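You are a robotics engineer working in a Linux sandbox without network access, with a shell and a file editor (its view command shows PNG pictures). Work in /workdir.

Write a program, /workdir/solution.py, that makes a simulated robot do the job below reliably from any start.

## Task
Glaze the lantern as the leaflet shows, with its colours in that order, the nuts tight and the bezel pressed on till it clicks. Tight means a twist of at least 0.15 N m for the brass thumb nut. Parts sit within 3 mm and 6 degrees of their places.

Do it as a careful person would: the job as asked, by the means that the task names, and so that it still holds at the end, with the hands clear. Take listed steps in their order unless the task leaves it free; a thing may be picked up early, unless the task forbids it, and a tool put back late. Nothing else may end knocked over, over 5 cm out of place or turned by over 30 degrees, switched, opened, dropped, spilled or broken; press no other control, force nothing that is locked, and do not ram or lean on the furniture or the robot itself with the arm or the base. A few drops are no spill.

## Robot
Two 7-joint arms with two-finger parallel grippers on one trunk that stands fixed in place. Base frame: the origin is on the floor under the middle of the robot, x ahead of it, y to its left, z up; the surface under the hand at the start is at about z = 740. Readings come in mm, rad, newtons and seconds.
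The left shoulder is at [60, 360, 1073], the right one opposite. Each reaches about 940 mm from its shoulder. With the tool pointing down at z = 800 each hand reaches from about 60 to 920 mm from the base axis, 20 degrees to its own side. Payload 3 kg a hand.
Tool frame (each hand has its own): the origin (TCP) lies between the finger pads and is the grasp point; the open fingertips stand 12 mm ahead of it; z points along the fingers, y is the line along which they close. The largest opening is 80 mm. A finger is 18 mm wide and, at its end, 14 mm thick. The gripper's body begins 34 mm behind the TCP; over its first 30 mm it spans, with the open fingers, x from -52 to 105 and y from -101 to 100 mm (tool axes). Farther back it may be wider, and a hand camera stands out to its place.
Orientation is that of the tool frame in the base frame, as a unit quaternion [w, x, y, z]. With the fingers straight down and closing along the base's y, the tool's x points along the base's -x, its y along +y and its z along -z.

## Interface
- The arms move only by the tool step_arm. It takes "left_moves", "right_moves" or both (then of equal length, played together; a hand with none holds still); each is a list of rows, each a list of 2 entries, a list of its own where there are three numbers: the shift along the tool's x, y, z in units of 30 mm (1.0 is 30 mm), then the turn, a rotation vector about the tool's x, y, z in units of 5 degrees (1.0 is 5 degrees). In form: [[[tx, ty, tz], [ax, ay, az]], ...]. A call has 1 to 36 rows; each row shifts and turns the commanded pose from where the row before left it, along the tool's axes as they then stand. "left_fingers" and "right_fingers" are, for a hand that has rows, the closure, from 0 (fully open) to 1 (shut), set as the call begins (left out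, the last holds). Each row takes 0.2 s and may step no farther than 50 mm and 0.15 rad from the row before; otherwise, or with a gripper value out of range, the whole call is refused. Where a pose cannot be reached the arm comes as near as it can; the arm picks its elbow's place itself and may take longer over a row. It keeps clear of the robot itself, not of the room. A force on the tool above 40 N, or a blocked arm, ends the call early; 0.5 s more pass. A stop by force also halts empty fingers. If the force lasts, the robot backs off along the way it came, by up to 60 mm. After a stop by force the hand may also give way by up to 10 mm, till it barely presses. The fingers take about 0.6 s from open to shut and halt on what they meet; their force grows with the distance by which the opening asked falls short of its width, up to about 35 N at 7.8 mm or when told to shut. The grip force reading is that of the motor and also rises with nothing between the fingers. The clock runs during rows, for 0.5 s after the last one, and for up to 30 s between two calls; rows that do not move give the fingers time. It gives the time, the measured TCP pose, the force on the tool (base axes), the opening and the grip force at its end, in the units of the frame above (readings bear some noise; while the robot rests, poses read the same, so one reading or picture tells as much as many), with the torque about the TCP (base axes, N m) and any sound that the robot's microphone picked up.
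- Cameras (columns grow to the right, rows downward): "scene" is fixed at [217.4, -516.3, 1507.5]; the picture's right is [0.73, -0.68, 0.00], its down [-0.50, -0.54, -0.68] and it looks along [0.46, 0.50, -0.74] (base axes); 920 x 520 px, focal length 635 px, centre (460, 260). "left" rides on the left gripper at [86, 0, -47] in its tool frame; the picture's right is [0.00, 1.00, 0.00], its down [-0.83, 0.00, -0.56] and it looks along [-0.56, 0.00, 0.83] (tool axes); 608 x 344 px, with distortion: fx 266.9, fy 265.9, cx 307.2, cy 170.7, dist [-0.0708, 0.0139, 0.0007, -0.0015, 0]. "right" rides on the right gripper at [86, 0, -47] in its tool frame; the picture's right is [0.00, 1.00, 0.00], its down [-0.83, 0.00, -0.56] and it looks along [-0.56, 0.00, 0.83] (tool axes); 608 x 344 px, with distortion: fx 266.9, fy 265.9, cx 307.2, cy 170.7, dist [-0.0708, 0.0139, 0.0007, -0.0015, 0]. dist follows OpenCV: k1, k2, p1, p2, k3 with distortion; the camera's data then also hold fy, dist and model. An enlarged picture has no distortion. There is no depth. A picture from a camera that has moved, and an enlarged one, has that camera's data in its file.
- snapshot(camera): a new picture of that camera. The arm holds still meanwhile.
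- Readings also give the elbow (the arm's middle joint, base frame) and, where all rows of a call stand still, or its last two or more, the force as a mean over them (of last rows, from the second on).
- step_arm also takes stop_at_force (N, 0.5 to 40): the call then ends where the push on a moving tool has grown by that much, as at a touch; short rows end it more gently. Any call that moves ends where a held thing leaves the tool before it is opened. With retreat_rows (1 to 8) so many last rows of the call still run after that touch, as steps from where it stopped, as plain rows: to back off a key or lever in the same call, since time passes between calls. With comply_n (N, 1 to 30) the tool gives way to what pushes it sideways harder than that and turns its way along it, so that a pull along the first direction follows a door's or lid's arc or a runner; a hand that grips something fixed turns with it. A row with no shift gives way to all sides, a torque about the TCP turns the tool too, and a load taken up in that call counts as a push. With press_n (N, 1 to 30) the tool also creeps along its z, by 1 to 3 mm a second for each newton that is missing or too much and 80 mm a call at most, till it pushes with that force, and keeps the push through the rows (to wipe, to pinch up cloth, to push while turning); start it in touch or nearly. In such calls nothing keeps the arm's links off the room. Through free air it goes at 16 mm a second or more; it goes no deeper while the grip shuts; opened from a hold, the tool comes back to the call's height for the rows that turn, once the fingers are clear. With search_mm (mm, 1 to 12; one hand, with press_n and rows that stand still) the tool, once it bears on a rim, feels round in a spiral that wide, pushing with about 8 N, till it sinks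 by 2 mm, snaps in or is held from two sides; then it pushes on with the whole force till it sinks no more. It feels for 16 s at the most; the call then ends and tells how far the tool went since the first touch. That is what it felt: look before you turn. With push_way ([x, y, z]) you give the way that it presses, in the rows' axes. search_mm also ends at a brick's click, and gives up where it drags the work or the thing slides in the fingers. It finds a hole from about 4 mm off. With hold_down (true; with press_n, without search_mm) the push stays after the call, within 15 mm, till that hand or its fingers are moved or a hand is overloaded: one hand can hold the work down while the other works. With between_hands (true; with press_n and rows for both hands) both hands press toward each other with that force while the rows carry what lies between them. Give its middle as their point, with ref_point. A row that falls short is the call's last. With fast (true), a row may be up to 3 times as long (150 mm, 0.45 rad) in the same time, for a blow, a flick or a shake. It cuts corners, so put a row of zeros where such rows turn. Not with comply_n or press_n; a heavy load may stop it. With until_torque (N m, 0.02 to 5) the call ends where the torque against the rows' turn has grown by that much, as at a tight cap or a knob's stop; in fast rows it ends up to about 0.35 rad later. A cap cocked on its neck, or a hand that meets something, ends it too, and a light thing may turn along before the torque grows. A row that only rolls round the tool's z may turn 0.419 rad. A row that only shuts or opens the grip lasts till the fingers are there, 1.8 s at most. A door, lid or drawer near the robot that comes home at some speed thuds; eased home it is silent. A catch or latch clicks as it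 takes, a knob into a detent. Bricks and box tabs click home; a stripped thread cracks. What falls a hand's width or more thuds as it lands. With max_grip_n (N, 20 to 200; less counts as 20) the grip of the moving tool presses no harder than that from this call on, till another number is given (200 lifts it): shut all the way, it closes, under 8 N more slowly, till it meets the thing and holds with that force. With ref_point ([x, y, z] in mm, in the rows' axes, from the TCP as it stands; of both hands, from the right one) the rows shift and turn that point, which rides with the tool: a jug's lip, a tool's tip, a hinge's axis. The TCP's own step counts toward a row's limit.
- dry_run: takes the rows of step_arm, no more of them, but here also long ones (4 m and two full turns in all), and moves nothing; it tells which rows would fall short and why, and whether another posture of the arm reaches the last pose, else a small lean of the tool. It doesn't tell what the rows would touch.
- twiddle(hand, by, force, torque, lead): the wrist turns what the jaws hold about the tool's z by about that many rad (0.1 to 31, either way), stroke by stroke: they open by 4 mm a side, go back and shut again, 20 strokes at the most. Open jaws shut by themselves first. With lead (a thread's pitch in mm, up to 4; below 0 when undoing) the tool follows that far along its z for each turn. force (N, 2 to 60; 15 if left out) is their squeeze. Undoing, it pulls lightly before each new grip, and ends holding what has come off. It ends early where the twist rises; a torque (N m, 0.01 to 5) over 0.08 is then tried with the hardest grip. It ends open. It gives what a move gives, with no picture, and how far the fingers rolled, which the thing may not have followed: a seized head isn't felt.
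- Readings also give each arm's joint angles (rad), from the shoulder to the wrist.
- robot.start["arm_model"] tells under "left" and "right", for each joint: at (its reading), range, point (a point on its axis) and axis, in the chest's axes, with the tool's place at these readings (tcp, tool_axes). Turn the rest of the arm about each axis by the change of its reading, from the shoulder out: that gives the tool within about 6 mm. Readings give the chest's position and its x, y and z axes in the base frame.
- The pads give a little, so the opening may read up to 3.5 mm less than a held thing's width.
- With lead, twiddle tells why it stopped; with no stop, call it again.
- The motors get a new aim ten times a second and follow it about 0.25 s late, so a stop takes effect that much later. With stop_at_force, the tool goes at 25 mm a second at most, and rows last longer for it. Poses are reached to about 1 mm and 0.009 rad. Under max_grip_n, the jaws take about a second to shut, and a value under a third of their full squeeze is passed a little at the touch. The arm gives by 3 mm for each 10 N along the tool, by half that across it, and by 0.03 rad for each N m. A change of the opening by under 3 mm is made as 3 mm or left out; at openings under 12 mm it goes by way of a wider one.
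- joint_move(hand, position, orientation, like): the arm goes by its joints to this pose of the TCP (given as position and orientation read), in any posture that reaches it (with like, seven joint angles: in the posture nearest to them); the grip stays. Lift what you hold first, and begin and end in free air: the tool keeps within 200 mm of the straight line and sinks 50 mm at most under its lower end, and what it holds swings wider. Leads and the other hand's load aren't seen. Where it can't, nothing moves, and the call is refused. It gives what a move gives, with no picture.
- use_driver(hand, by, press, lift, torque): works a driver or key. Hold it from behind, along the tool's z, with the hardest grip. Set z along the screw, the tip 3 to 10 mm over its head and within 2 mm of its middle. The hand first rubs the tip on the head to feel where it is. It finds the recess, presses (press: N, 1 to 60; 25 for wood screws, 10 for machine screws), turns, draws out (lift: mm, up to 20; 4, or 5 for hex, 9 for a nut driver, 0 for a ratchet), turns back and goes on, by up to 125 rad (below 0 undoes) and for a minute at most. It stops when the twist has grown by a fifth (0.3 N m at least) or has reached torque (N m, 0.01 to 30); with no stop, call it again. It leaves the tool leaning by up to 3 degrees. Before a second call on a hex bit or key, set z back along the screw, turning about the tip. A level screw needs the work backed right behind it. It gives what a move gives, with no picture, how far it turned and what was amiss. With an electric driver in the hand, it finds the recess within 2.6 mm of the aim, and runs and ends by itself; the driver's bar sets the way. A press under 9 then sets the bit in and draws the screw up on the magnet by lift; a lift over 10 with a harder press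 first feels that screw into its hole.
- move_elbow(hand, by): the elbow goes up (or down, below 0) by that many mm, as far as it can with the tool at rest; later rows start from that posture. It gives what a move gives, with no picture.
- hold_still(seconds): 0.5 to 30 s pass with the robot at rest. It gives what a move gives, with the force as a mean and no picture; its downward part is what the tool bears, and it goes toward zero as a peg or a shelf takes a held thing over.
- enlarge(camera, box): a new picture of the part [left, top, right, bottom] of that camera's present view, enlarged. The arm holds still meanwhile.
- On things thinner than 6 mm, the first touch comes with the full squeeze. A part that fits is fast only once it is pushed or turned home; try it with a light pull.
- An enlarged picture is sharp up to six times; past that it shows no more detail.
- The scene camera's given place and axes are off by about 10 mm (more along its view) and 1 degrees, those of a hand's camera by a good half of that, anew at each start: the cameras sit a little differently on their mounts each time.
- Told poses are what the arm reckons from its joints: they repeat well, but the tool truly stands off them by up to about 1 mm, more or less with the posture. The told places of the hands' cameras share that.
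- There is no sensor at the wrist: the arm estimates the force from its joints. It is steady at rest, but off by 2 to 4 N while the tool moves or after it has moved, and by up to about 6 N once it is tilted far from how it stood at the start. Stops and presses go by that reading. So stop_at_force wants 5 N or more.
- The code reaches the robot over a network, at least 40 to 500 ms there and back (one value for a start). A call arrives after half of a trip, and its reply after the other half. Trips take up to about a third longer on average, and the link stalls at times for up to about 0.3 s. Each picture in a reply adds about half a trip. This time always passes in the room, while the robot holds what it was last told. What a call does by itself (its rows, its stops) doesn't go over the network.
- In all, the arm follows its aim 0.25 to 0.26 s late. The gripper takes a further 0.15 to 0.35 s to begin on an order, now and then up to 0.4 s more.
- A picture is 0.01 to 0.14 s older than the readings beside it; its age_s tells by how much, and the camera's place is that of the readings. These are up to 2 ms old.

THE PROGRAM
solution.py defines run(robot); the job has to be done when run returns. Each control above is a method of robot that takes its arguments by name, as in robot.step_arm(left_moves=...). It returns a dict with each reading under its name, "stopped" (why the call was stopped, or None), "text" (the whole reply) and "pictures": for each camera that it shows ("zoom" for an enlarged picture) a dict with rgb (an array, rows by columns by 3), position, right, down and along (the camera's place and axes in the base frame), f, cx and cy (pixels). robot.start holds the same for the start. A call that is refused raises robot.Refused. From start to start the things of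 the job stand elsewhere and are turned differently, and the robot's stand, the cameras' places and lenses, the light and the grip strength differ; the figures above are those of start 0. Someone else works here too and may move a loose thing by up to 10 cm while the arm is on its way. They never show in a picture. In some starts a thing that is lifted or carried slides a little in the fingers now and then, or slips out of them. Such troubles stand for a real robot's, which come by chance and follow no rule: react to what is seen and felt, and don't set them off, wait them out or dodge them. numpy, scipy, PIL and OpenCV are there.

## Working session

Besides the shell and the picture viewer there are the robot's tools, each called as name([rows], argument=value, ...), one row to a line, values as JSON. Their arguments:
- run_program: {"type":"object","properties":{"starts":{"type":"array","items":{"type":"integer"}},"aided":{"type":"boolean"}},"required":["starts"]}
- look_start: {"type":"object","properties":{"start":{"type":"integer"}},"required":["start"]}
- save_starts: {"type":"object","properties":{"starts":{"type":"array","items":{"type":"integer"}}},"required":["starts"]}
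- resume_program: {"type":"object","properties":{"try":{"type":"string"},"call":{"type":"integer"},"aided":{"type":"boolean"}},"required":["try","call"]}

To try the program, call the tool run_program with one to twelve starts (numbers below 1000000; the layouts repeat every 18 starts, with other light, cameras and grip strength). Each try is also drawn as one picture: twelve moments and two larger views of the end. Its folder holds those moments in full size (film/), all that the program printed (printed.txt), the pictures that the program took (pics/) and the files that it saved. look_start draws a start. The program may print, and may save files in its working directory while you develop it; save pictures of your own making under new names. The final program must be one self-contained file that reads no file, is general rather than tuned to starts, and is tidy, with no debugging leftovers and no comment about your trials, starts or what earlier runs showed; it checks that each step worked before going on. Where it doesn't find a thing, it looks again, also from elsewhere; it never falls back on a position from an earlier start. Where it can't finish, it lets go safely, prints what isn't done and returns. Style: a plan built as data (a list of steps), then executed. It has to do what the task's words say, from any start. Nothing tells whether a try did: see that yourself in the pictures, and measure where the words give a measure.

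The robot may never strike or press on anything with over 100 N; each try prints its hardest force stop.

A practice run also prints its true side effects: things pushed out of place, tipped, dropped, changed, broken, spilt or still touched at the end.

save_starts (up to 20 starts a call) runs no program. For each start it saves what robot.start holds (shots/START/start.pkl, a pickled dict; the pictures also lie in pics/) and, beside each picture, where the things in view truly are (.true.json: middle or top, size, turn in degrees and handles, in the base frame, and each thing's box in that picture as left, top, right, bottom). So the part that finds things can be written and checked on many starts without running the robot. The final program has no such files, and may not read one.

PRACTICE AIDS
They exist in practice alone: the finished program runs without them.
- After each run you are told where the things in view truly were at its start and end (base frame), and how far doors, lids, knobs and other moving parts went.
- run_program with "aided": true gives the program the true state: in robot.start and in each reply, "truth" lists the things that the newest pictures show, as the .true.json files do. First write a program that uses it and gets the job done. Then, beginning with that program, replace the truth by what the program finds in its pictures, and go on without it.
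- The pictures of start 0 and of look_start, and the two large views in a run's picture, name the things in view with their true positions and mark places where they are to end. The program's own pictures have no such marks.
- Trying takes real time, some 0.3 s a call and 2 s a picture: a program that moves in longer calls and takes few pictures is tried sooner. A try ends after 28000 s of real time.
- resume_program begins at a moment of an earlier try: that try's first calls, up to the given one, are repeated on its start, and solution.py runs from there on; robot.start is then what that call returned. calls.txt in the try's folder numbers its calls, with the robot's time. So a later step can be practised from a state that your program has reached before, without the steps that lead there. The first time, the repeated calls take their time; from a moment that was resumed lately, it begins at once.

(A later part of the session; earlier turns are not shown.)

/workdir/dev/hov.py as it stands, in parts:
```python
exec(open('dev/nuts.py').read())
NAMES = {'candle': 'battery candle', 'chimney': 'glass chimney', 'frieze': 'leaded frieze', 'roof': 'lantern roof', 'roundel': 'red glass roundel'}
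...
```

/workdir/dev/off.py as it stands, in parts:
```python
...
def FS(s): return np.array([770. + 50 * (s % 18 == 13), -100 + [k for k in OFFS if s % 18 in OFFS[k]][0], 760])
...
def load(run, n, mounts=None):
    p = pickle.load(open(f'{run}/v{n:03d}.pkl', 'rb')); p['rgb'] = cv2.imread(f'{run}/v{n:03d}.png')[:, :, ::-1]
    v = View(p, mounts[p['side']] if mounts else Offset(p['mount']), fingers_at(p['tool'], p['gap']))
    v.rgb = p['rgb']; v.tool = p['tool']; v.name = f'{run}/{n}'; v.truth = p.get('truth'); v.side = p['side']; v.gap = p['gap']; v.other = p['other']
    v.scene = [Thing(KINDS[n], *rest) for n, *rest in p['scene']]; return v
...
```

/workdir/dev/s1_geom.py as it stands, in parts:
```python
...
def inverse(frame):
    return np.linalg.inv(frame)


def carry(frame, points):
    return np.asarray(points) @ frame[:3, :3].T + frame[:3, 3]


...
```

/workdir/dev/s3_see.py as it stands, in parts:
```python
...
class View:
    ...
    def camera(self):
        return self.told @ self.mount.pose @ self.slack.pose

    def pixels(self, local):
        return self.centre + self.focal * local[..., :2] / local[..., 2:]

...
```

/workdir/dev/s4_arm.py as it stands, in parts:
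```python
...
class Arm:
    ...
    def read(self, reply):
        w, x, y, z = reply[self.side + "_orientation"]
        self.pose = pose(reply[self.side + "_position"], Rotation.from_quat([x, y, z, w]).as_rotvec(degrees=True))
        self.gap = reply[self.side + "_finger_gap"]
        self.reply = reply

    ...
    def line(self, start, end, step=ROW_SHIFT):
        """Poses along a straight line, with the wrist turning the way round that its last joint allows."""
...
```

View /tmp/a.png

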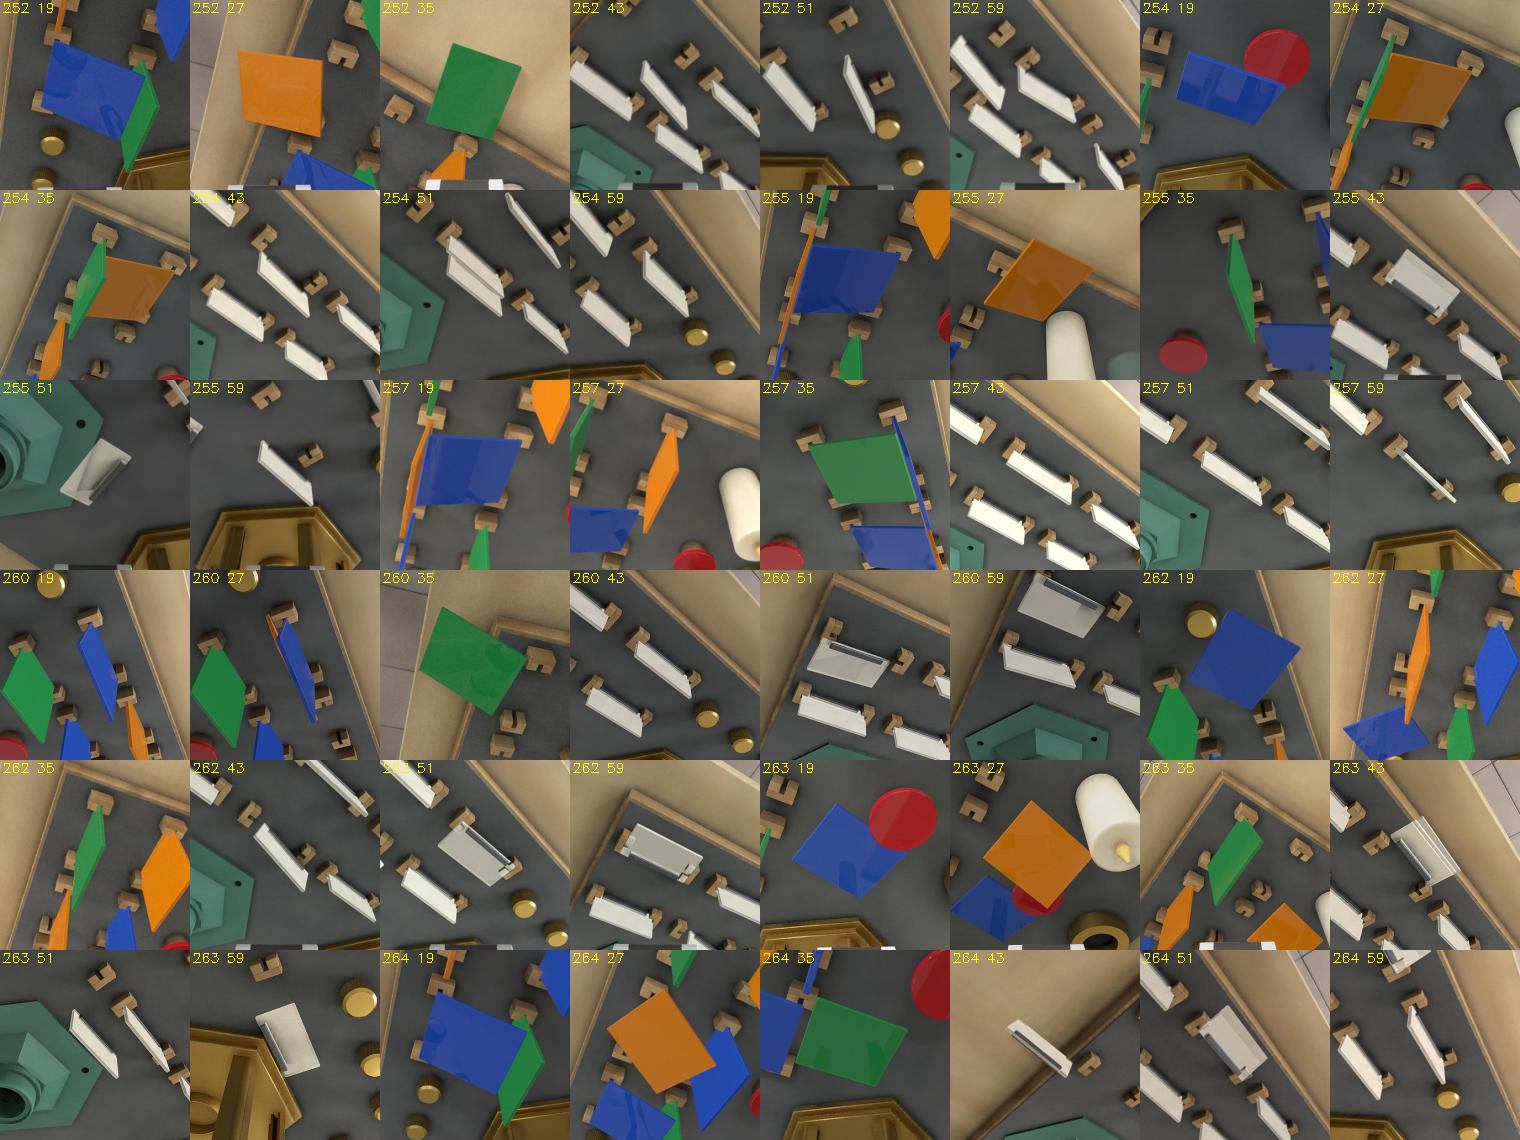

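```bash
cd /workdir; cat > dev/e19.py <<'E'
exec(open('dev/nuts.py').read())
def ortho(v, F, z, xs, ys, k=1.5):
    X, Y = np.meshgrid(np.arange(xs[1], xs[0], -1 / k), np.arange(ys[1], ys[0], -1 / k), indexing='ij')
    P = np.stack([X, Y, 0 * X + z], -1) + F; px = v.pixels(carry(inverse(v.camera()), P)).astype(np.float32)
    im = cv2.remap(v.rgb[:, :, ::-1], px[..., 0], px[..., 1], cv2.INTER_LINEAR)
    for x in range(-300, 201, 50): cv2.line(im, (0, int((xs[1] - x) * k)), (12, int((xs[1] - x) * k)), (0, 255, 255)); cv2.putText(im, str(x), (14, int((xs[1] - x) * k) + 4), 0, .4, (0, 255, 255))
    for y in range(-450, 451, 50): cv2.line(im, (int((ys[1] - y) * k), 0), (int((ys[1] - y) * k), 12), (0, 255, 255)); cv2.putText(im, str(y), (int((ys[1] - y) * k) - 14, 24), 0, .4, (0, 255, 255))
    return im
ims = []
for run, ns in (('runs/026_start252', (13, 16)), ('runs/025_start247', (23, 26))):
    s = int(run.split('start')[1]); F = FS(s)
    ims.append(np.hstack([ortho(load(run, ns[0]), F, 0, (-300, 160), (0, 420)), ortho(load(run, ns[1]), F, 0, (-300, 160), (-420, 0))]))
cv2.imwrite('/tmp/a.png', np.vstack(ims))
E
python3 dev/e19.py
```

```text
(no output)
```

View /tmp/a.png

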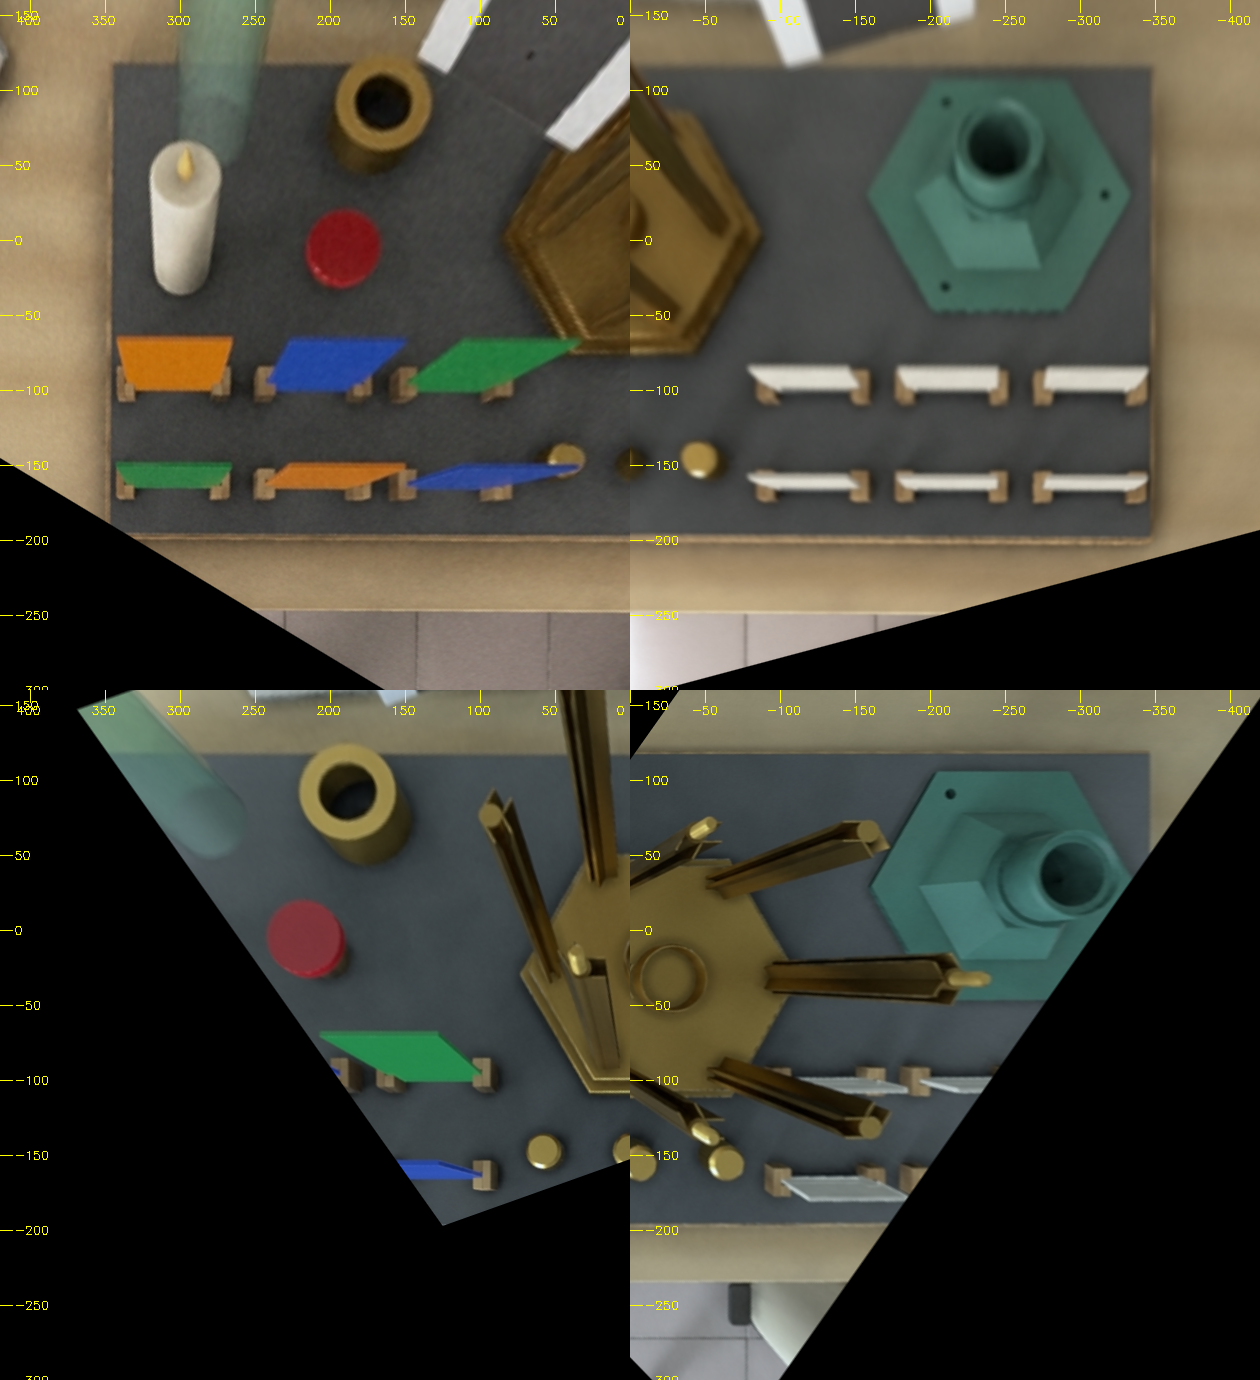

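```bash
cd /workdir; ls dev; wc -l dev/s*.py; cat dev/s0_head.py dev/s1_geom.py dev/s2_kit.py
```

```text
ba0.py
base.py
build.sh
cal009.pkl
core0.py
dbg.py
e1.py
e10.py
e11.py
e12.py
e13.py
e14.py
e15.py
e16.py
e17.py
e18.py
e19.py
e2.py
e3.py
e4.py
e5.py
e6.py
e7.py
e8.py
e9.py
hov.py
ids.py
kin.py
layout.py
lg.sh
m1.py
m2.py
m9.py
meas.py
mont.py
nuts.py
off.py
old
ortho.py
p1.py
p2.py
p3.py
p4.py
p5.py
p6.py
s0_head.py
s1_geom.py
s2_kit.py
s3_see.py
s4_arm.py
s5_grasp.py
s6_job.py
st1.py
st2.py
st3.py
st4.py
st5.py
st6.py
st7.py
st8.py
sub.py
t1.py
t2.py
t3.py
t4.py
t5.py
t6.py
t7.py
t8.py
tq.py
trace.py
v1.py
v2.py
x1.py
x2.py
x3.py
x4.py
    5 dev/s0_head.py
  110 dev/s1_geom.py
  163 dev/s2_kit.py
  325 dev/s3_see.py
  198 dev/s4_arm.py
  178 dev/s5_grasp.py
  483 dev/s6_job.py
   19 dev/st1.py
   13 dev/st2.py
   23 dev/st3.py
   10 dev/st4.py
   21 dev/st5.py
   12 dev/st6.py
   10 dev/st7.py
   12 dev/st8.py
    4 dev/sub.py
 1586 total
"""Glazes the lantern: candle, chimney, six panes, six friezes, roof, three nuts, roundel and bezel.

The hand cameras find the parts by fitting models to edges. For each step of PLAN a grasp is chosen that fits both
at the part and at its seat; the part is measured over its seat by both cameras, lowered by feel, and checked there.
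"""
import itertools
from dataclasses import dataclass, field, replace

import cv2
import numpy as np
from scipy.linalg import block_diag
from scipy.ndimage import map_coordinates
from scipy.spatial import ConvexHull
from scipy.spatial.transform import Rotation


class Trouble(Exception):
    """A step could not be done."""


# ---------------------------------------------------------------- geometry
# A pose is a 4 x 4 matrix. Lengths are in mm, angles in degrees.

def pose(place=(0, 0, 0), turn=(0, 0, 0)):
    result = np.eye(4)
    result[:3, :3] = Rotation.from_rotvec(turn, degrees=True).as_matrix()
    result[:3, 3] = place
    return result


def spin(angle):
    return pose(turn=(0, 0, angle))


def shifted(frame, by):
    return pose(by) @ frame


def raised(frame, by):
    return shifted(frame, (0, 0, by))


def inverse(frame):
    return np.linalg.inv(frame)


def carry(frame, points):
    return np.asarray(points) @ frame[:3, :3].T + frame[:3, 3]


def turn_of(frame):
    return Rotation.from_matrix(frame[:3, :3]).as_rotvec(degrees=True)


def heading(frame):
    """The turn about the vertical, read from the y axis."""
    return np.degrees(np.arctan2(-frame[0, 1], frame[1, 1]))


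def slant(frame):
    """The angle between the z axis and the vertical."""
    return np.degrees(np.arccos(np.clip(frame[2, 2], -1, 1)))


def wrap(angle, period=360):
    return (angle + period / 2) % period - period / 2


def distance(a, b):
    return np.linalg.norm(a[:3, 3] - b[:3, 3])


def angle_between(a, b):
    return np.linalg.norm(turn_of(inverse(a) @ b))


def attitude(yaw, tilt=0, place=(0, 0, 0)):
    """A tool pose with the fingers down, then tilted toward the direction yaw."""
    return pose(place, (0, 0, yaw)) @ pose(turn=(0, 180 - tilt, 0))


def polar(radius, angle, z=0):
    return np.array([radius * np.cos(np.radians(angle)), radius * np.sin(np.radians(angle)), z])


def ring(radius, z, corners=36, first=0):
    return np.array([polar(radius, first + 360 * i / corners, z) for i in range(corners)])


def lathe(*profile, corners=36, first=0):
    return np.vstack([ring(radius, z, corners, first) for radius, z in profile])


def block(xs, ys, zs):
    return np.array(list(itertools.product(xs, ys, zs)), float)


class Solid:
    """A convex body."""

    def __init__(self, corners):
        self.corners = corners
        self.planes = np.unique(ConvexHull(corners).equations.round(5), axis=0)

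    def contains(self, point):
        return np.all(self.planes @ np.r_[point, 1] < 0)

    def crossing(self, origins, directions, margin=0):
        """How far rays run till they enter and leave the body; a ray that misses it enters at infinity."""
        speed = directions @ self.planes[:, :3].T
        speed = np.where(np.abs(speed) < 1e-9, 1e-9, speed)
        run = (margin - origins @ self.planes[:, :3].T - self.planes[:, 3]) / speed
        enter, leave = np.where(speed < 0, run, -np.inf).max(-1), np.where(speed > 0, run, np.inf).min(-1)
        return np.where(enter < leave, enter, np.inf), leave


# ---------------------------------------------------------------- the kit
# Each thing has its origin in the middle of its underside, z up.

POST_RING, FACE_RING = 70.0, 60.6
FLOOR, CUP_RIM, POST_TOP, STUD_TIP = 14.0, 23.0, 116.0, 126.5
PANE_TOP, ROOF_TOP = FLOOR + 70, POST_TOP + 3
NUT_PERCH, NUT_GRIP = 6, 6.5
STUDS, PLAIN_POSTS = (30, 150, 270), (90, 210, 330)

# A tint is a mix of red, green and blue in which a thing stands out from what lies behind it.
BRASS, RED, GREEN, BLUE = (.8, 0, -1.3), (1, -1, 0), (-.5, 1, -.5), (-.3, -.7, 1)
MINT, GLASS, WHITE, DARK = (-1.5, 1.5, 0), (-3, 3, 0), (-.2, 0, 1), (0, -1, 0)


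@dataclass
class Hold:
    """One way to hold a thing so wide.

    The fingertips reach down to tip, or at least to highest, and then feel their way deeper by sink. They open by
    play on each side to take the thing and by release to let it go, at most drop over its seat. It may sway in them
    by some degrees, or swing as it slides. Yaws, shifts and tilts tell how the hand may stand to it.
    """
    width: float
    tip: float
    highest: float
    yaws: tuple = (0,)
    shifts: tuple = (0,)
    drop: float = 6
    play: float = 9
    release: float = 8
    sway: float = 3
    swings: tuple = (0,)
    sink: float = 0
    tilts: range = range(-45, 50, 5)

    def fits(self, gap):
        return max(.8, self.width - 4) < gap < self.width + 2


@dataclass(eq=False)
class Kind:
    """Shape, look and holds of a thing.

    Rims are edges within its outline, each with a tint of its own. Rests are the ways in which it may be found: so
    high over the board and so far tilted. Ends are the details that tell its top from its underside.
    """
    name: str
    bodies: list
    tint: tuple = DARK
    holds: list = ()
    rims: list = ()
    symmetry: int = 0
    rests: tuple = ((0, 0),)
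    ends: object = None

    def __post_init__(self):
        self.solids = [Solid(corners) for corners in self.bodies]

    def middle(self):
        return (self.bodies[0].min(0) + self.bodies[0].max(0)) / 2

    def resting(self, place, yaw=0, tilt=0):
        """The pose with the middle over the place, upright (tilt 0), on its side (90) or upside down (180)."""
        turned = spin(yaw) @ pose(turn=(0, tilt, 0))
        x, y, _ = carry(turned, self.middle())
        return shifted(turned, np.subtract(place, (x, y, carry(turned, np.vstack(self.bodies))[:, 2].min())))


@dataclass(eq=False)
class Thing:
    """Home is the place on the board where the thing first stood."""
    kind: Kind
    pose: np.ndarray
    fitted: bool = False
    home: np.ndarray = None

    def corners(self):
        return carry(self.pose, np.vstack(self.kind.bodies))

    def middle(self):
        return carry(self.pose, self.kind.middle())

    def tilt(self):
        return 90 * round(slant(self.pose) / 90)

    def flipped(self):
        """The pose with top and underside changed over."""
        return self.pose @ pose(2 * self.kind.middle(), (180, 0, 0))

    def contains(self, point):
        return any(solid.contains(carry(inverse(self.pose), point)) for solid in self.kind.solids)


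def hexagon(*profile):
    return lathe(*profile, corners=6, first=30)


def plate(name, height, tint, came=0):
    """A pane or a frieze. The dark lead came on the lower edge of a frieze shows as a notch."""
    holds = [Hold(3, height - 19, height - 11, (90,), (0, -6, 6, -12, 12, -18, 18), 30, sway=5, swings=(0, 9, -9)),
             Hold(60, height - 12, height - 7, drop=62, play=6, sway=5, swings=(0, 9, -9))]
    feet = [block((-1.5, 1.5), (22.4 * way, 30 * way), (0, came + 1)) for way in (-1, 1) if came]
    return Kind(name, [block((-1.5, 1.5), (-30, 30), (came, height)), *feet], tint, holds, symmetry=180)


def posts():
    for angle in STUDS + PLAIN_POSTS:
        foot = polar(POST_RING, angle)
        yield lathe((4.5, FLOOR), (4.5, POST_TOP), corners=12) + foot
        for side in (120, -120):
            groove = np.vstack([block((0, 10.4), (-3.4, 3.4), (FLOOR,)), block((0, 10.4), (-4.25, 4.25), (POST_TOP,))])
            yield carry(pose(foot, (0, 0, angle + side)), groove)


def stud(angle):
    return lathe((3, POST_TOP), (3, STUD_TIP - 1), (2.1, STUD_TIP), corners=12) + polar(POST_RING, angle)


TOPPLES = ((0, 0), (0, 90))
STUD_SET = Kind("studs", [stud(angle) for angle in STUDS], BRASS)
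HOLE_SET = Kind("holes", [], rims=[(ring(3.5, 3, 12) + polar(POST_RING, angle), DARK) for angle in STUDS])
FLAME = Kind("flame", [lathe((1.5, 77), (3.8, 80), (.8, 90), corners=12)], BRASS)
THREAD = Kind("thread", [], rims=[(ring(3.2, 0), DARK)])
BORES = Kind("bores", [], rims=[(ring(18.3, 19.3), DARK), (ring(25.7, 0), DARK)])

FRAME = Kind("frame", [hexagon((89.3, 0), (89.3, 7)), hexagon((84, 0), (84, FLOOR)), *posts(), *STUD_SET.bodies],
             BRASS, symmetry=120)
CANDLE = Kind("candle", [lathe((18, 0), (18, 74), (16.5, 75.5))], WHITE, [Hold(36, 60, 64)], rests=TOPPLES, ends=FLAME)
CHIMNEY = Kind("chimney", [lathe((25.5, 0), (25.5, 94.5))], GLASS, [Hold(51, 75, 83)], [(ring(25.5, 94.5), GLASS)],
               rests=TOPPLES)
ORANGE_PANE, GREEN_PANE = plate("orange pane", 70, RED), plate("green pane", 70, GREEN)
BLUE_PANE, FRIEZE = plate("blue pane", 70, BLUE), plate("frieze", 30, WHITE, 4)
ROOF = Kind("roof", [hexagon((87.4, 0), (87.4, 3)), hexagon((56, 3), (31, 21)), lathe((25.5, 20), (25.5, 38))], MINT,
            [Hold(51, 25, 30, tuple(range(0, 120, 15)), drop=2)], HOLE_SET.rims, symmetry=120)
NUT = Kind("nut", [lathe((10.8, 0), (11.3, .5), (11.3, 13.8), (9.3, 16))], BRASS,
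           [Hold(22, 2, 5, play=6, release=5.5, sway=.6, tilts=range(0, 30, 5))], rests=TOPPLES, ends=THREAD)
ROUNDEL = Kind("roundel", [lathe((22.5, 0), (22.5, 4.3))], RED, [Hold(45, -3, 5, drop=14, sink=3)],
               rests=((18, 0), (0, 0)))
BEZEL = Kind("bezel", [lathe((29.6, 0), (29.6, 19.3))], BRASS, [Hold(59, 5, 10, drop=0, play=8)], rests=TOPPLES,
             ends=BORES)
PLATES = ORANGE_PANE, GREEN_PANE, BLUE_PANE, FRIEZE
PARTS = {ROOF: 1, ORANGE_PANE: 2, GREEN_PANE: 2, BLUE_PANE: 2, CANDLE: 1, FRIEZE: 6, BEZEL: 1, ROUNDEL: 1, NUT: 3,
         CHIMNEY: 1}

# What the parts stand in or on.
HOLDER = Kind("holder", [block((-10, 10), (22 * way, 41 * way), (0, 14)) for way in (-1, 1)])
CORK = Kind("cork", [lathe((14, -18), (14, 0), corners=12)])
STANDS = dict.fromkeys(PLATES, HOLDER) | {ROUNDEL: CORK}

# The board, and the room behind it where the leaflet leans, in the axes of the frame as it first stands.
SURROUNDINGS = Kind("surroundings", [
    block((-900, 900), (-900, 900), (-300, 0)),
    np.vstack([block((126, 400), (-240, 240), (0,)), block((245, 400), (-240, 240), (255,))])])

# The gripper, as far as it shows in pictures.
FINGER = Kind("finger", [
    block((-9, 9), (0, 14.5), (-5, 12.3)),
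    np.vstack([block((-9, 9), (0, 14.5), (-5,)), block((-11, 11), (0, 26), (-22, -36))])])
HAND = Kind("hand", [
    np.vstack([block((-19, 19), (-101, 101), (-34,)), block((-32, 32), (-101, 101), (-110,))]),
    block((-52, -30), (-16, 16), (-81, -45)), block((19, 112), (-12, 12), (-83, -49))])
SHUT_PADS = Kind("pads", [], rims=[(block((9,), (-9.4, 9.4), (-6, 9.6)), DARK)])
```

```bash
cd /workdir; cat dev/s3_see.py
```

```text
# ---------------------------------------------------------------- seeing
# A thing is measured by laying the outline of its model on the edges in one or more pictures.

MARK_SPACING, MARK_ERROR = 4, .4
FAINT, CLEAR = 3, 10
RECOGNISED, SEEN = .62, .22
TILE = 44
MOUNT_SPREAD, SLACK_SPREAD = np.array([5, 5, 5, .7, .7, .7]), np.array([.5, .5, .5, .1, .1, .1])


@dataclass(eq=False)
class Offset:
    """How far a camera truly is from where it is told to be, in its own axes."""
    pose: np.ndarray = field(default_factory=pose)


def camera_pose(picture):
    axes = np.column_stack([picture[key] for key in ("right", "down", "along", "position")])
    return np.vstack([axes, (0, 0, 0, 1)])


class View:
    """An undistorted picture from a hand. The mount is shared by all its pictures, the slack is this one's own."""

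    def __init__(self, picture, mount, fingers):
        self.image = cv2.GaussianBlur(picture["rgb"].astype(np.float32), (0, 0), .8)
        self.size = np.array(self.image.shape[1::-1])
        self.told, self.mount, self.slack = camera_pose(picture), mount, Offset()
        self.focal, self.centre = picture["f"], np.array([picture["cx"], picture["cy"]]) - .5
        self.fingers, self.tinted = fingers, {}

    def camera(self):
        return self.told @ self.mount.pose @ self.slack.pose

    def pixels(self, local):
        return self.centre + self.focal * local[..., :2] / local[..., 2:]

    def rays(self, pixels):
        return np.c_[(pixels - self.centre) / self.focal, np.ones(len(pixels))] @ self.camera()[:3, :3].T

    def shows(self, pixels, border=4):
        return np.all((pixels > border) & (pixels < self.size - 1 - border), axis=-1)

    def scale(self, point):
        """Pixels per mm at this point."""
        return self.focal / max(carry(inverse(self.camera()), point)[2], 30)

    def shade(self, tint, pixels):
        if tint not in self.tinted:
            self.tinted[tint] = self.image @ np.float32(tint)
        x, y = np.rint(np.clip(pixels, 0, self.size - 1)).astype(int).T
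        return self.tinted[tint][y, x].T


@dataclass
class Marks:
    """Points on the edges of a thing: in its axes, in the picture, and the outward direction there."""
    points: np.ndarray
    pixels: np.ndarray
    normals: np.ndarray
    tints: np.ndarray
    weights: np.ndarray
    solids: np.ndarray

    def only(self, chosen):
        return Marks(*(values[chosen] for values in vars(self).values()))

    def __len__(self):
        return len(self.points)


def outline(view, thing, most=None):
    """Marks all round the solids and rims of the thing, as far as they lie within the picture."""
    into_view = inverse(view.camera()) @ thing.pose
    loops = [(corners, thing.kind.tint, index) for index, corners in enumerate(thing.kind.bodies)]
    parts = [[np.empty((0, *width))] for width in ((3,), (2,), (2,), (3,), (), ())]
    for corners, tint, index in (loops + [(corners, tint, -1) for corners, tint in thing.kind.rims])[:most]:
        local = carry(into_view, corners)
        if local[:, 2].min() < 15:
            continue
        pixels = view.pixels(local)
        first = cv2.convexHull(pixels.astype(np.float32), returnPoints=False)[:, 0]
        second = np.roll(first, -1)
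        sides = pixels[second] - pixels[first]
        lengths = np.hypot(*sides.T)
        ends = np.cumsum(lengths)
        along = np.arange(MARK_SPACING / 2, ends[-1], MARK_SPACING)
        side = np.searchsorted(ends, along)
        share = ((ends[side] - along) / lengths[side])[:, None]
        points = share * corners[first[side]] + (1 - share) * corners[second[side]]
        values = (points, view.pixels(carry(into_view, points)), sides[side, ::-1] * (1, -1) / lengths[side, None],
                  np.tile(tint, (len(side), 1)), np.bincount(side)[side] ** -.5, np.full(len(side), index))
        for part, value in zip(parts, values):
            part.append(value)
    marks = Marks(*map(np.concatenate, parts))
    return marks.only(view.shows(marks.pixels))


def visible(view, thing, scene):
    """The marks that nothing hides and that have something else than the thing itself behind them."""
    marks = outline(view, thing)
    camera, on_rim = view.camera(), marks.solids < 0
    depths = carry(inverse(camera) @ thing.pose, marks.points)[:, 2]
    rays = view.rays(marks.pixels + np.where(on_rim, 0, 2.5)[:, None] * marks.normals)
    nearest, own = np.full(len(marks), np.inf), np.zeros(len(marks), bool)
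    for other in {thing, *view.fingers, *(each for each in scene if each.kind is not SURROUNDINGS)}:
        back = inverse(other.pose)
        origin, directions = carry(back, camera[:3, 3]), rays @ back[:3, :3].T
        for index, solid in enumerate(other.kind.solids):
            enter, leave = solid.crossing(origin, directions, 1.5 * (other.kind is FINGER))
            nearer = (enter < nearest) & (leave > 0) & ~((other is thing) & (marks.solids == index))
            nearest, own = np.where(nearer, enter, nearest), np.where(nearer, other is thing, own)
    return marks.only((nearest > depths - 1.5) & (on_rim | ~own))


def best_shift(view, marks, tint, reach):
    """The shift in the picture, up to reach pixels, that lays the marks best on edges; and how well, up to 1."""
    marks = marks.only(np.linspace(0, len(marks) - 1, min(len(marks), 60)).astype(int))
    step = max(1.5, reach / 12)
    offsets = np.arange(-reach, reach + step / 2, step)
    shifts = np.stack(np.meshgrid(offsets, offsets), -1).reshape(-1, 2)
    inner, outer = (view.shade(tint, marks.pixels + shifts[:, None] + way * step * marks.normals) for way in (-1, 1))
    scores = np.tanh((inner - outer) / (2 * CLEAR)).mean(1)
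    best = np.argmax(scores - .03 * np.hypot(*shifts.T) / reach)
    return shifts[best], scores[best]


def edges(view, marks, span, shift=np.zeros(2)):
    """How many pixels outside each mark its edge lies, and how clear that edge is, from 0 to 1."""
    steps = np.arange(-np.ceil(span) - 1, np.ceil(span) + 1.1, .5)
    x, y = np.moveaxis((marks.pixels + shift)[:, None] + steps[:, None] * marks.normals[:, None], -1, 0)
    profile = sum(map_coordinates(view.image[..., i], [y, x], order=1, mode="nearest") * marks.tints[:, i, None]
                  for i in range(3))
    fall = profile[:, :-2] - profile[:, 2:]
    best = (fall * np.exp(-.5 * (steps[1:-1] / span) ** 2))[:, 1:-1].argmax(1) + 1
    before, peak, after = (fall[np.arange(len(marks)), best + i] for i in (-1, 0, 1))
    found = (peak > FAINT) & (peak >= before) & (peak >= after)
    out = steps[best + 1] + .25 * (after - before) / np.maximum(2 * peak - before - after, 1e-6)
    return found * (out + marks.normals @ shift), found * np.minimum(peak / CLEAR, 1)


def agreement(views, thing, scene, within):
    """How many of the thing's visible marks lie within so many mm of an edge, and how many there are."""
    matched, shown = 0, 0
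    for view in views:
        marks, span = visible(view, thing, scene), max(1.5, within * view.scale(thing.pose[:3, 3]))
        out, clear = edges(view, marks, span)
        matched, shown = matched + clear[np.abs(out) <= span].sum(), shown + len(marks)
    return matched, shown


def support(views, thing, scene, within=.8):
    """The share of the thing's visible outline that lies on edges."""
    matched, shown = agreement(views, thing, scene, within)
    return matched / max(shown, 12)


def contrast(view, thing, scene):
    """How well the thing stands out from what lies round it, up to 1."""
    marks, step = visible(view, thing, scene), max(2, 3 * view.scale(thing.pose[:3, 3]))
    marks = marks.only(marks.solids >= 0)
    outer, *inner = (view.shade(thing.kind.tint, marks.pixels + out * step * marks.normals)
                     for out in (1, -.5, -1, -1.5))
    return np.tanh((np.max(inner, 0) - outer) / (2 * CLEAR)).sum() / max(len(marks), 12)


def as_is(item, spread, about=np.eye(4)):
    """The belief that the item is where it is now, give or take three lengths and three angles about a frame in it."""
    axes, swing = about[:3, :3].T, np.radians(np.cross(about[:3, 3], np.eye(3)))
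    strain = np.block([[axes, axes @ swing], [0 * axes, axes]]) / np.maximum(spread, 1e-3)[:, None]
    return {item: (item.pose, strain.T @ strain)}


def equations(view, thing, scene, items, reach, span):
    """For each mark: how it moves with the items, how far it has to move (mm), and its weight."""
    marks, scale = visible(view, thing, scene), view.scale(thing.pose[:3, 3])
    shift = best_shift(view, marks, thing.kind.tint, reach * scale)[0] if reach and len(marks) else np.zeros(2)
    out, clear = edges(view, marks, max(2.5, span * scale), shift)
    into_view = inverse(view.camera()) @ thing.pose
    local = carry(into_view, marks.points)
    across = np.c_[marks.normals, -(marks.normals * local[:, :2]).sum(1) / local[:, 2]]
    own = across @ into_view[:3, :3]
    slopes = np.zeros((len(marks), len(items), 6))
    for index, item in enumerate(items):
        if item is thing:
            slopes[:, index] = np.c_[own, np.radians(np.cross(marks.points, own))]
        elif item in (view.mount, view.slack):
            slopes[:, index] = -np.c_[across, np.radians(np.cross(local, across))]
    return slopes.reshape(len(marks), 6 * len(items)), out * local[:, 2] / view.focal, clear * marks.weights


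def fit(sightings, beliefs, scene, reach=0, spans=(4, 3, 2, 1.2, 1)):
    """Moves the items of the beliefs till each (view, thing) agrees. Outlines may at first be off by reach mm."""
    items = list(beliefs)
    firmness = block_diag(*(beliefs[item][1] for item in items))
    for span in spans:
        slopes, misses, weights = map(np.concatenate, zip(*(equations(view, thing, scene, items, reach, span)
                                                            for view, thing in sightings)))
        strays = [inverse(beliefs[item][0]) @ item.pose for item in items]
        stray = np.concatenate([np.r_[off[:3, 3], turn_of(off)] for off in strays])
        left, reach = np.zeros(len(misses)), 0
        for _ in range(10):
            trust = weights / MARK_ERROR ** 2 / (1 + (3 * left / span) ** 2) ** 2
            step = np.linalg.solve(slopes.T @ (slopes * trust[:, None]) + firmness,
                                   slopes.T @ (trust * misses) - firmness @ stray)
            left = misses - slopes @ step
        for item, move in zip(items, step.reshape(-1, 6)):
            item.pose = item.pose @ pose(move[:3], move[3:])


def at_rest(thing, shift=10, turn=10, rise=.5):
    """The belief that the thing rests on a level surface about where it is now."""
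    up = np.abs(thing.pose[2, :3]) > .7
    return as_is(thing, np.r_[np.where(up, rise, shift), up * turn * bool(thing.kind.symmetry or thing.tilt() == 90)])


def measure(views, thing, base, belief, starts, scene):
    """Fits the base, then the thing from the best of the starts, then both together."""
    beliefs = at_rest(base, 1.5, .5, .7) | as_is(views[-1].slack, 2 * SLACK_SPREAD)
    fit([(view, base) for view in views], beliefs, scene, 0, (4, 3, 2))
    tries = []
    for thing.pose, reach in itertools.product(starts, (0, 12)):
        fit([(view, thing) for view in views], belief, scene, reach, (4, 3, 2))
        tries.append((support(views, thing, scene, 1.2), thing.pose))
    thing.pose = max(tries, key=lambda entry: entry[0])[1]
    fit([(view, each) for view in views for each in (thing, base)], beliefs | belief, scene, 0, (2, 1.2, 1))


def guesses(view, kind, level, places, tilt=0):
    """Things of the kind that the view may show resting near the places, the likeliest first."""
    found, eye = [], view.camera()[:3, 3]
    patch = np.array(list(itertools.product(np.linspace(-1, 1, 25), repeat=2)))
    yaws = {0: [0], 120: range(0, 60, 6), 180: range(0, 180, 12)}[180 if tilt else kind.symmetry]
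    for x, y in places:
        middle = carry(kind.resting((x, y, level), 0, tilt), kind.middle())
        pixel, reach = view.pixels(carry(inverse(view.camera()), middle)), .6 * TILE * view.scale(middle)
        around = patch * (reach + np.ptp(kind.bodies[0][:, 0]) / 2 * view.scale(middle))
        if not view.shows(pixel, -20) or np.ptp(view.shade(kind.tint, pixel + around)) < 2 * CLEAR:
            continue
        tries = []
        for yaw in yaws:
            thing = Thing(kind, kind.resting((x, y, level), yaw, tilt))
            marks = outline(view, thing, 1)
            if len(marks) < 10:
                break
            shift, score = best_shift(view, marks, kind.tint, reach)
            ray = view.rays(pixel + shift[None])[0]
            thing.pose = shifted(thing.pose, eye + ray * (middle[2] - eye[2]) / ray[2] - middle)
            tries.append((score, thing))
        found += sorted(tries, key=lambda entry: -entry[0])[:1]
    return [thing for score, thing in sorted(found, key=lambda entry: -entry[0]) if score > .25]


def tiles(low, high):
    return list(itertools.product(*(np.arange(low[i], high[i], TILE) for i in (0, 1))))


def turn_to_match(views, thing, detail, scene):
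    """Of the two ways in which a hexagon with three studs or holes can stand, takes the one that the views show."""
    others = [other for other in scene if other is not thing]
    thing.pose = max((thing.pose @ spin(turn) for turn in (0, 60)),
                     key=lambda way: support(views, Thing(detail, way), others, 1))
    thing.pose = thing.pose @ spin(wrap(heading(thing.pose), 120) - heading(thing.pose))


def find_lean(views, thing, scene):
    """Tells whether a disc lies level or leans on something, and how."""
    fit([(view, thing) for view in views], as_is(thing, (10, 10, 10, 25, 25, 0)), scene, spans=(6, 6, 5, 4, 3, 2))
    x, y, _ = thing.pose[:3, 2]
    lean = spin(np.degrees(np.arctan2(y, x))) @ pose(turn=(0, slant(thing.pose), 0))
    thing.pose = shifted(lean if slant(lean) > 10 else pose(), thing.pose[:3, 3])


def apart(a, b):
    """Whether two things can both stand where they are."""
    ends = [np.sort(np.abs(np.vstack(thing.kind.bodies)).max(0)[:2]) for thing in (a, b)]
    return np.hypot(*(a.middle() - b.middle())[:2]) > .8 * sum(max(narrow, .6 * wide) for narrow, wide in ends)


def recognise(views, leads, count, scene):
    """Up to so many things that two views agree on and that the scene does not hold yet. Leads are lists of guesses."""
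    known = [thing for thing in scene if thing.kind in PARTS or thing.kind is FRAME]
    rated = []
    for lead in leads:
        fresh = []
        for thing in lead:
            if len(fresh) < count + 3 and all(apart(thing, other) for other in known + fresh):
                fresh.append(thing)
        for thing in fresh:
            fit([(view, thing) for view in views], at_rest(thing), scene, spans=(5, 4, 3, 2))
            if thing.kind is ROUNDEL:
                find_lean(views, thing, scene)
            shown, share = sorted(contrast(view, thing, scene) for view in views)[-2], support(views, thing, scene)
            if shown > RECOGNISED and share > SEEN and not any(other.contains(thing.middle()) for other in scene):
                rated.append((shown + share, thing))
    found = []
    for _, thing in sorted(rated, key=lambda entry: -entry[0]):
        if len(found) < count and all(apart(thing, other) for other in known + found):
            found.append(thing)
    return found


def find_posture(views, thing, scene):
    """Tells from close views whether a round thing stands or lies, which way it points, and which end is which."""
    kind, others = thing.kind, [other for other in scene if other is not thing]
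    place, tries = (*thing.middle()[:2], thing.corners()[:, 2].min()), []
    for yaw, tilt in [(0, 0)] + [(yaw, 90) for yaw in range(0, 180, 20)]:
        thing.pose, beliefs = kind.resting(place, yaw, tilt), {}
        for view in views:
            view.slack.pose = pose()
            beliefs |= as_is(view.slack, SLACK_SPREAD)
        fit([(view, thing) for view in views], beliefs | at_rest(thing, 5, 15), others, 8, (3, 2, 1.2, 1))
        tries.append((support(views, thing, others, .5), thing.pose, [view.slack.pose for view in views]))
    _, thing.pose, slacks = max(tries, key=lambda entry: entry[0])
    for view, slack in zip(views, slacks):
        view.slack.pose = slack

    def likelihood(way):
        if kind.ends is None:
            return -np.linalg.norm(way[:3, 3] - thing.home)
        matched, shown = agreement(views, Thing(kind.ends, way), others + [Thing(kind, way)], 1)
        return matched - .4 * shown

    thing.pose = max((thing.pose, thing.flipped()), key=likelihood)
```

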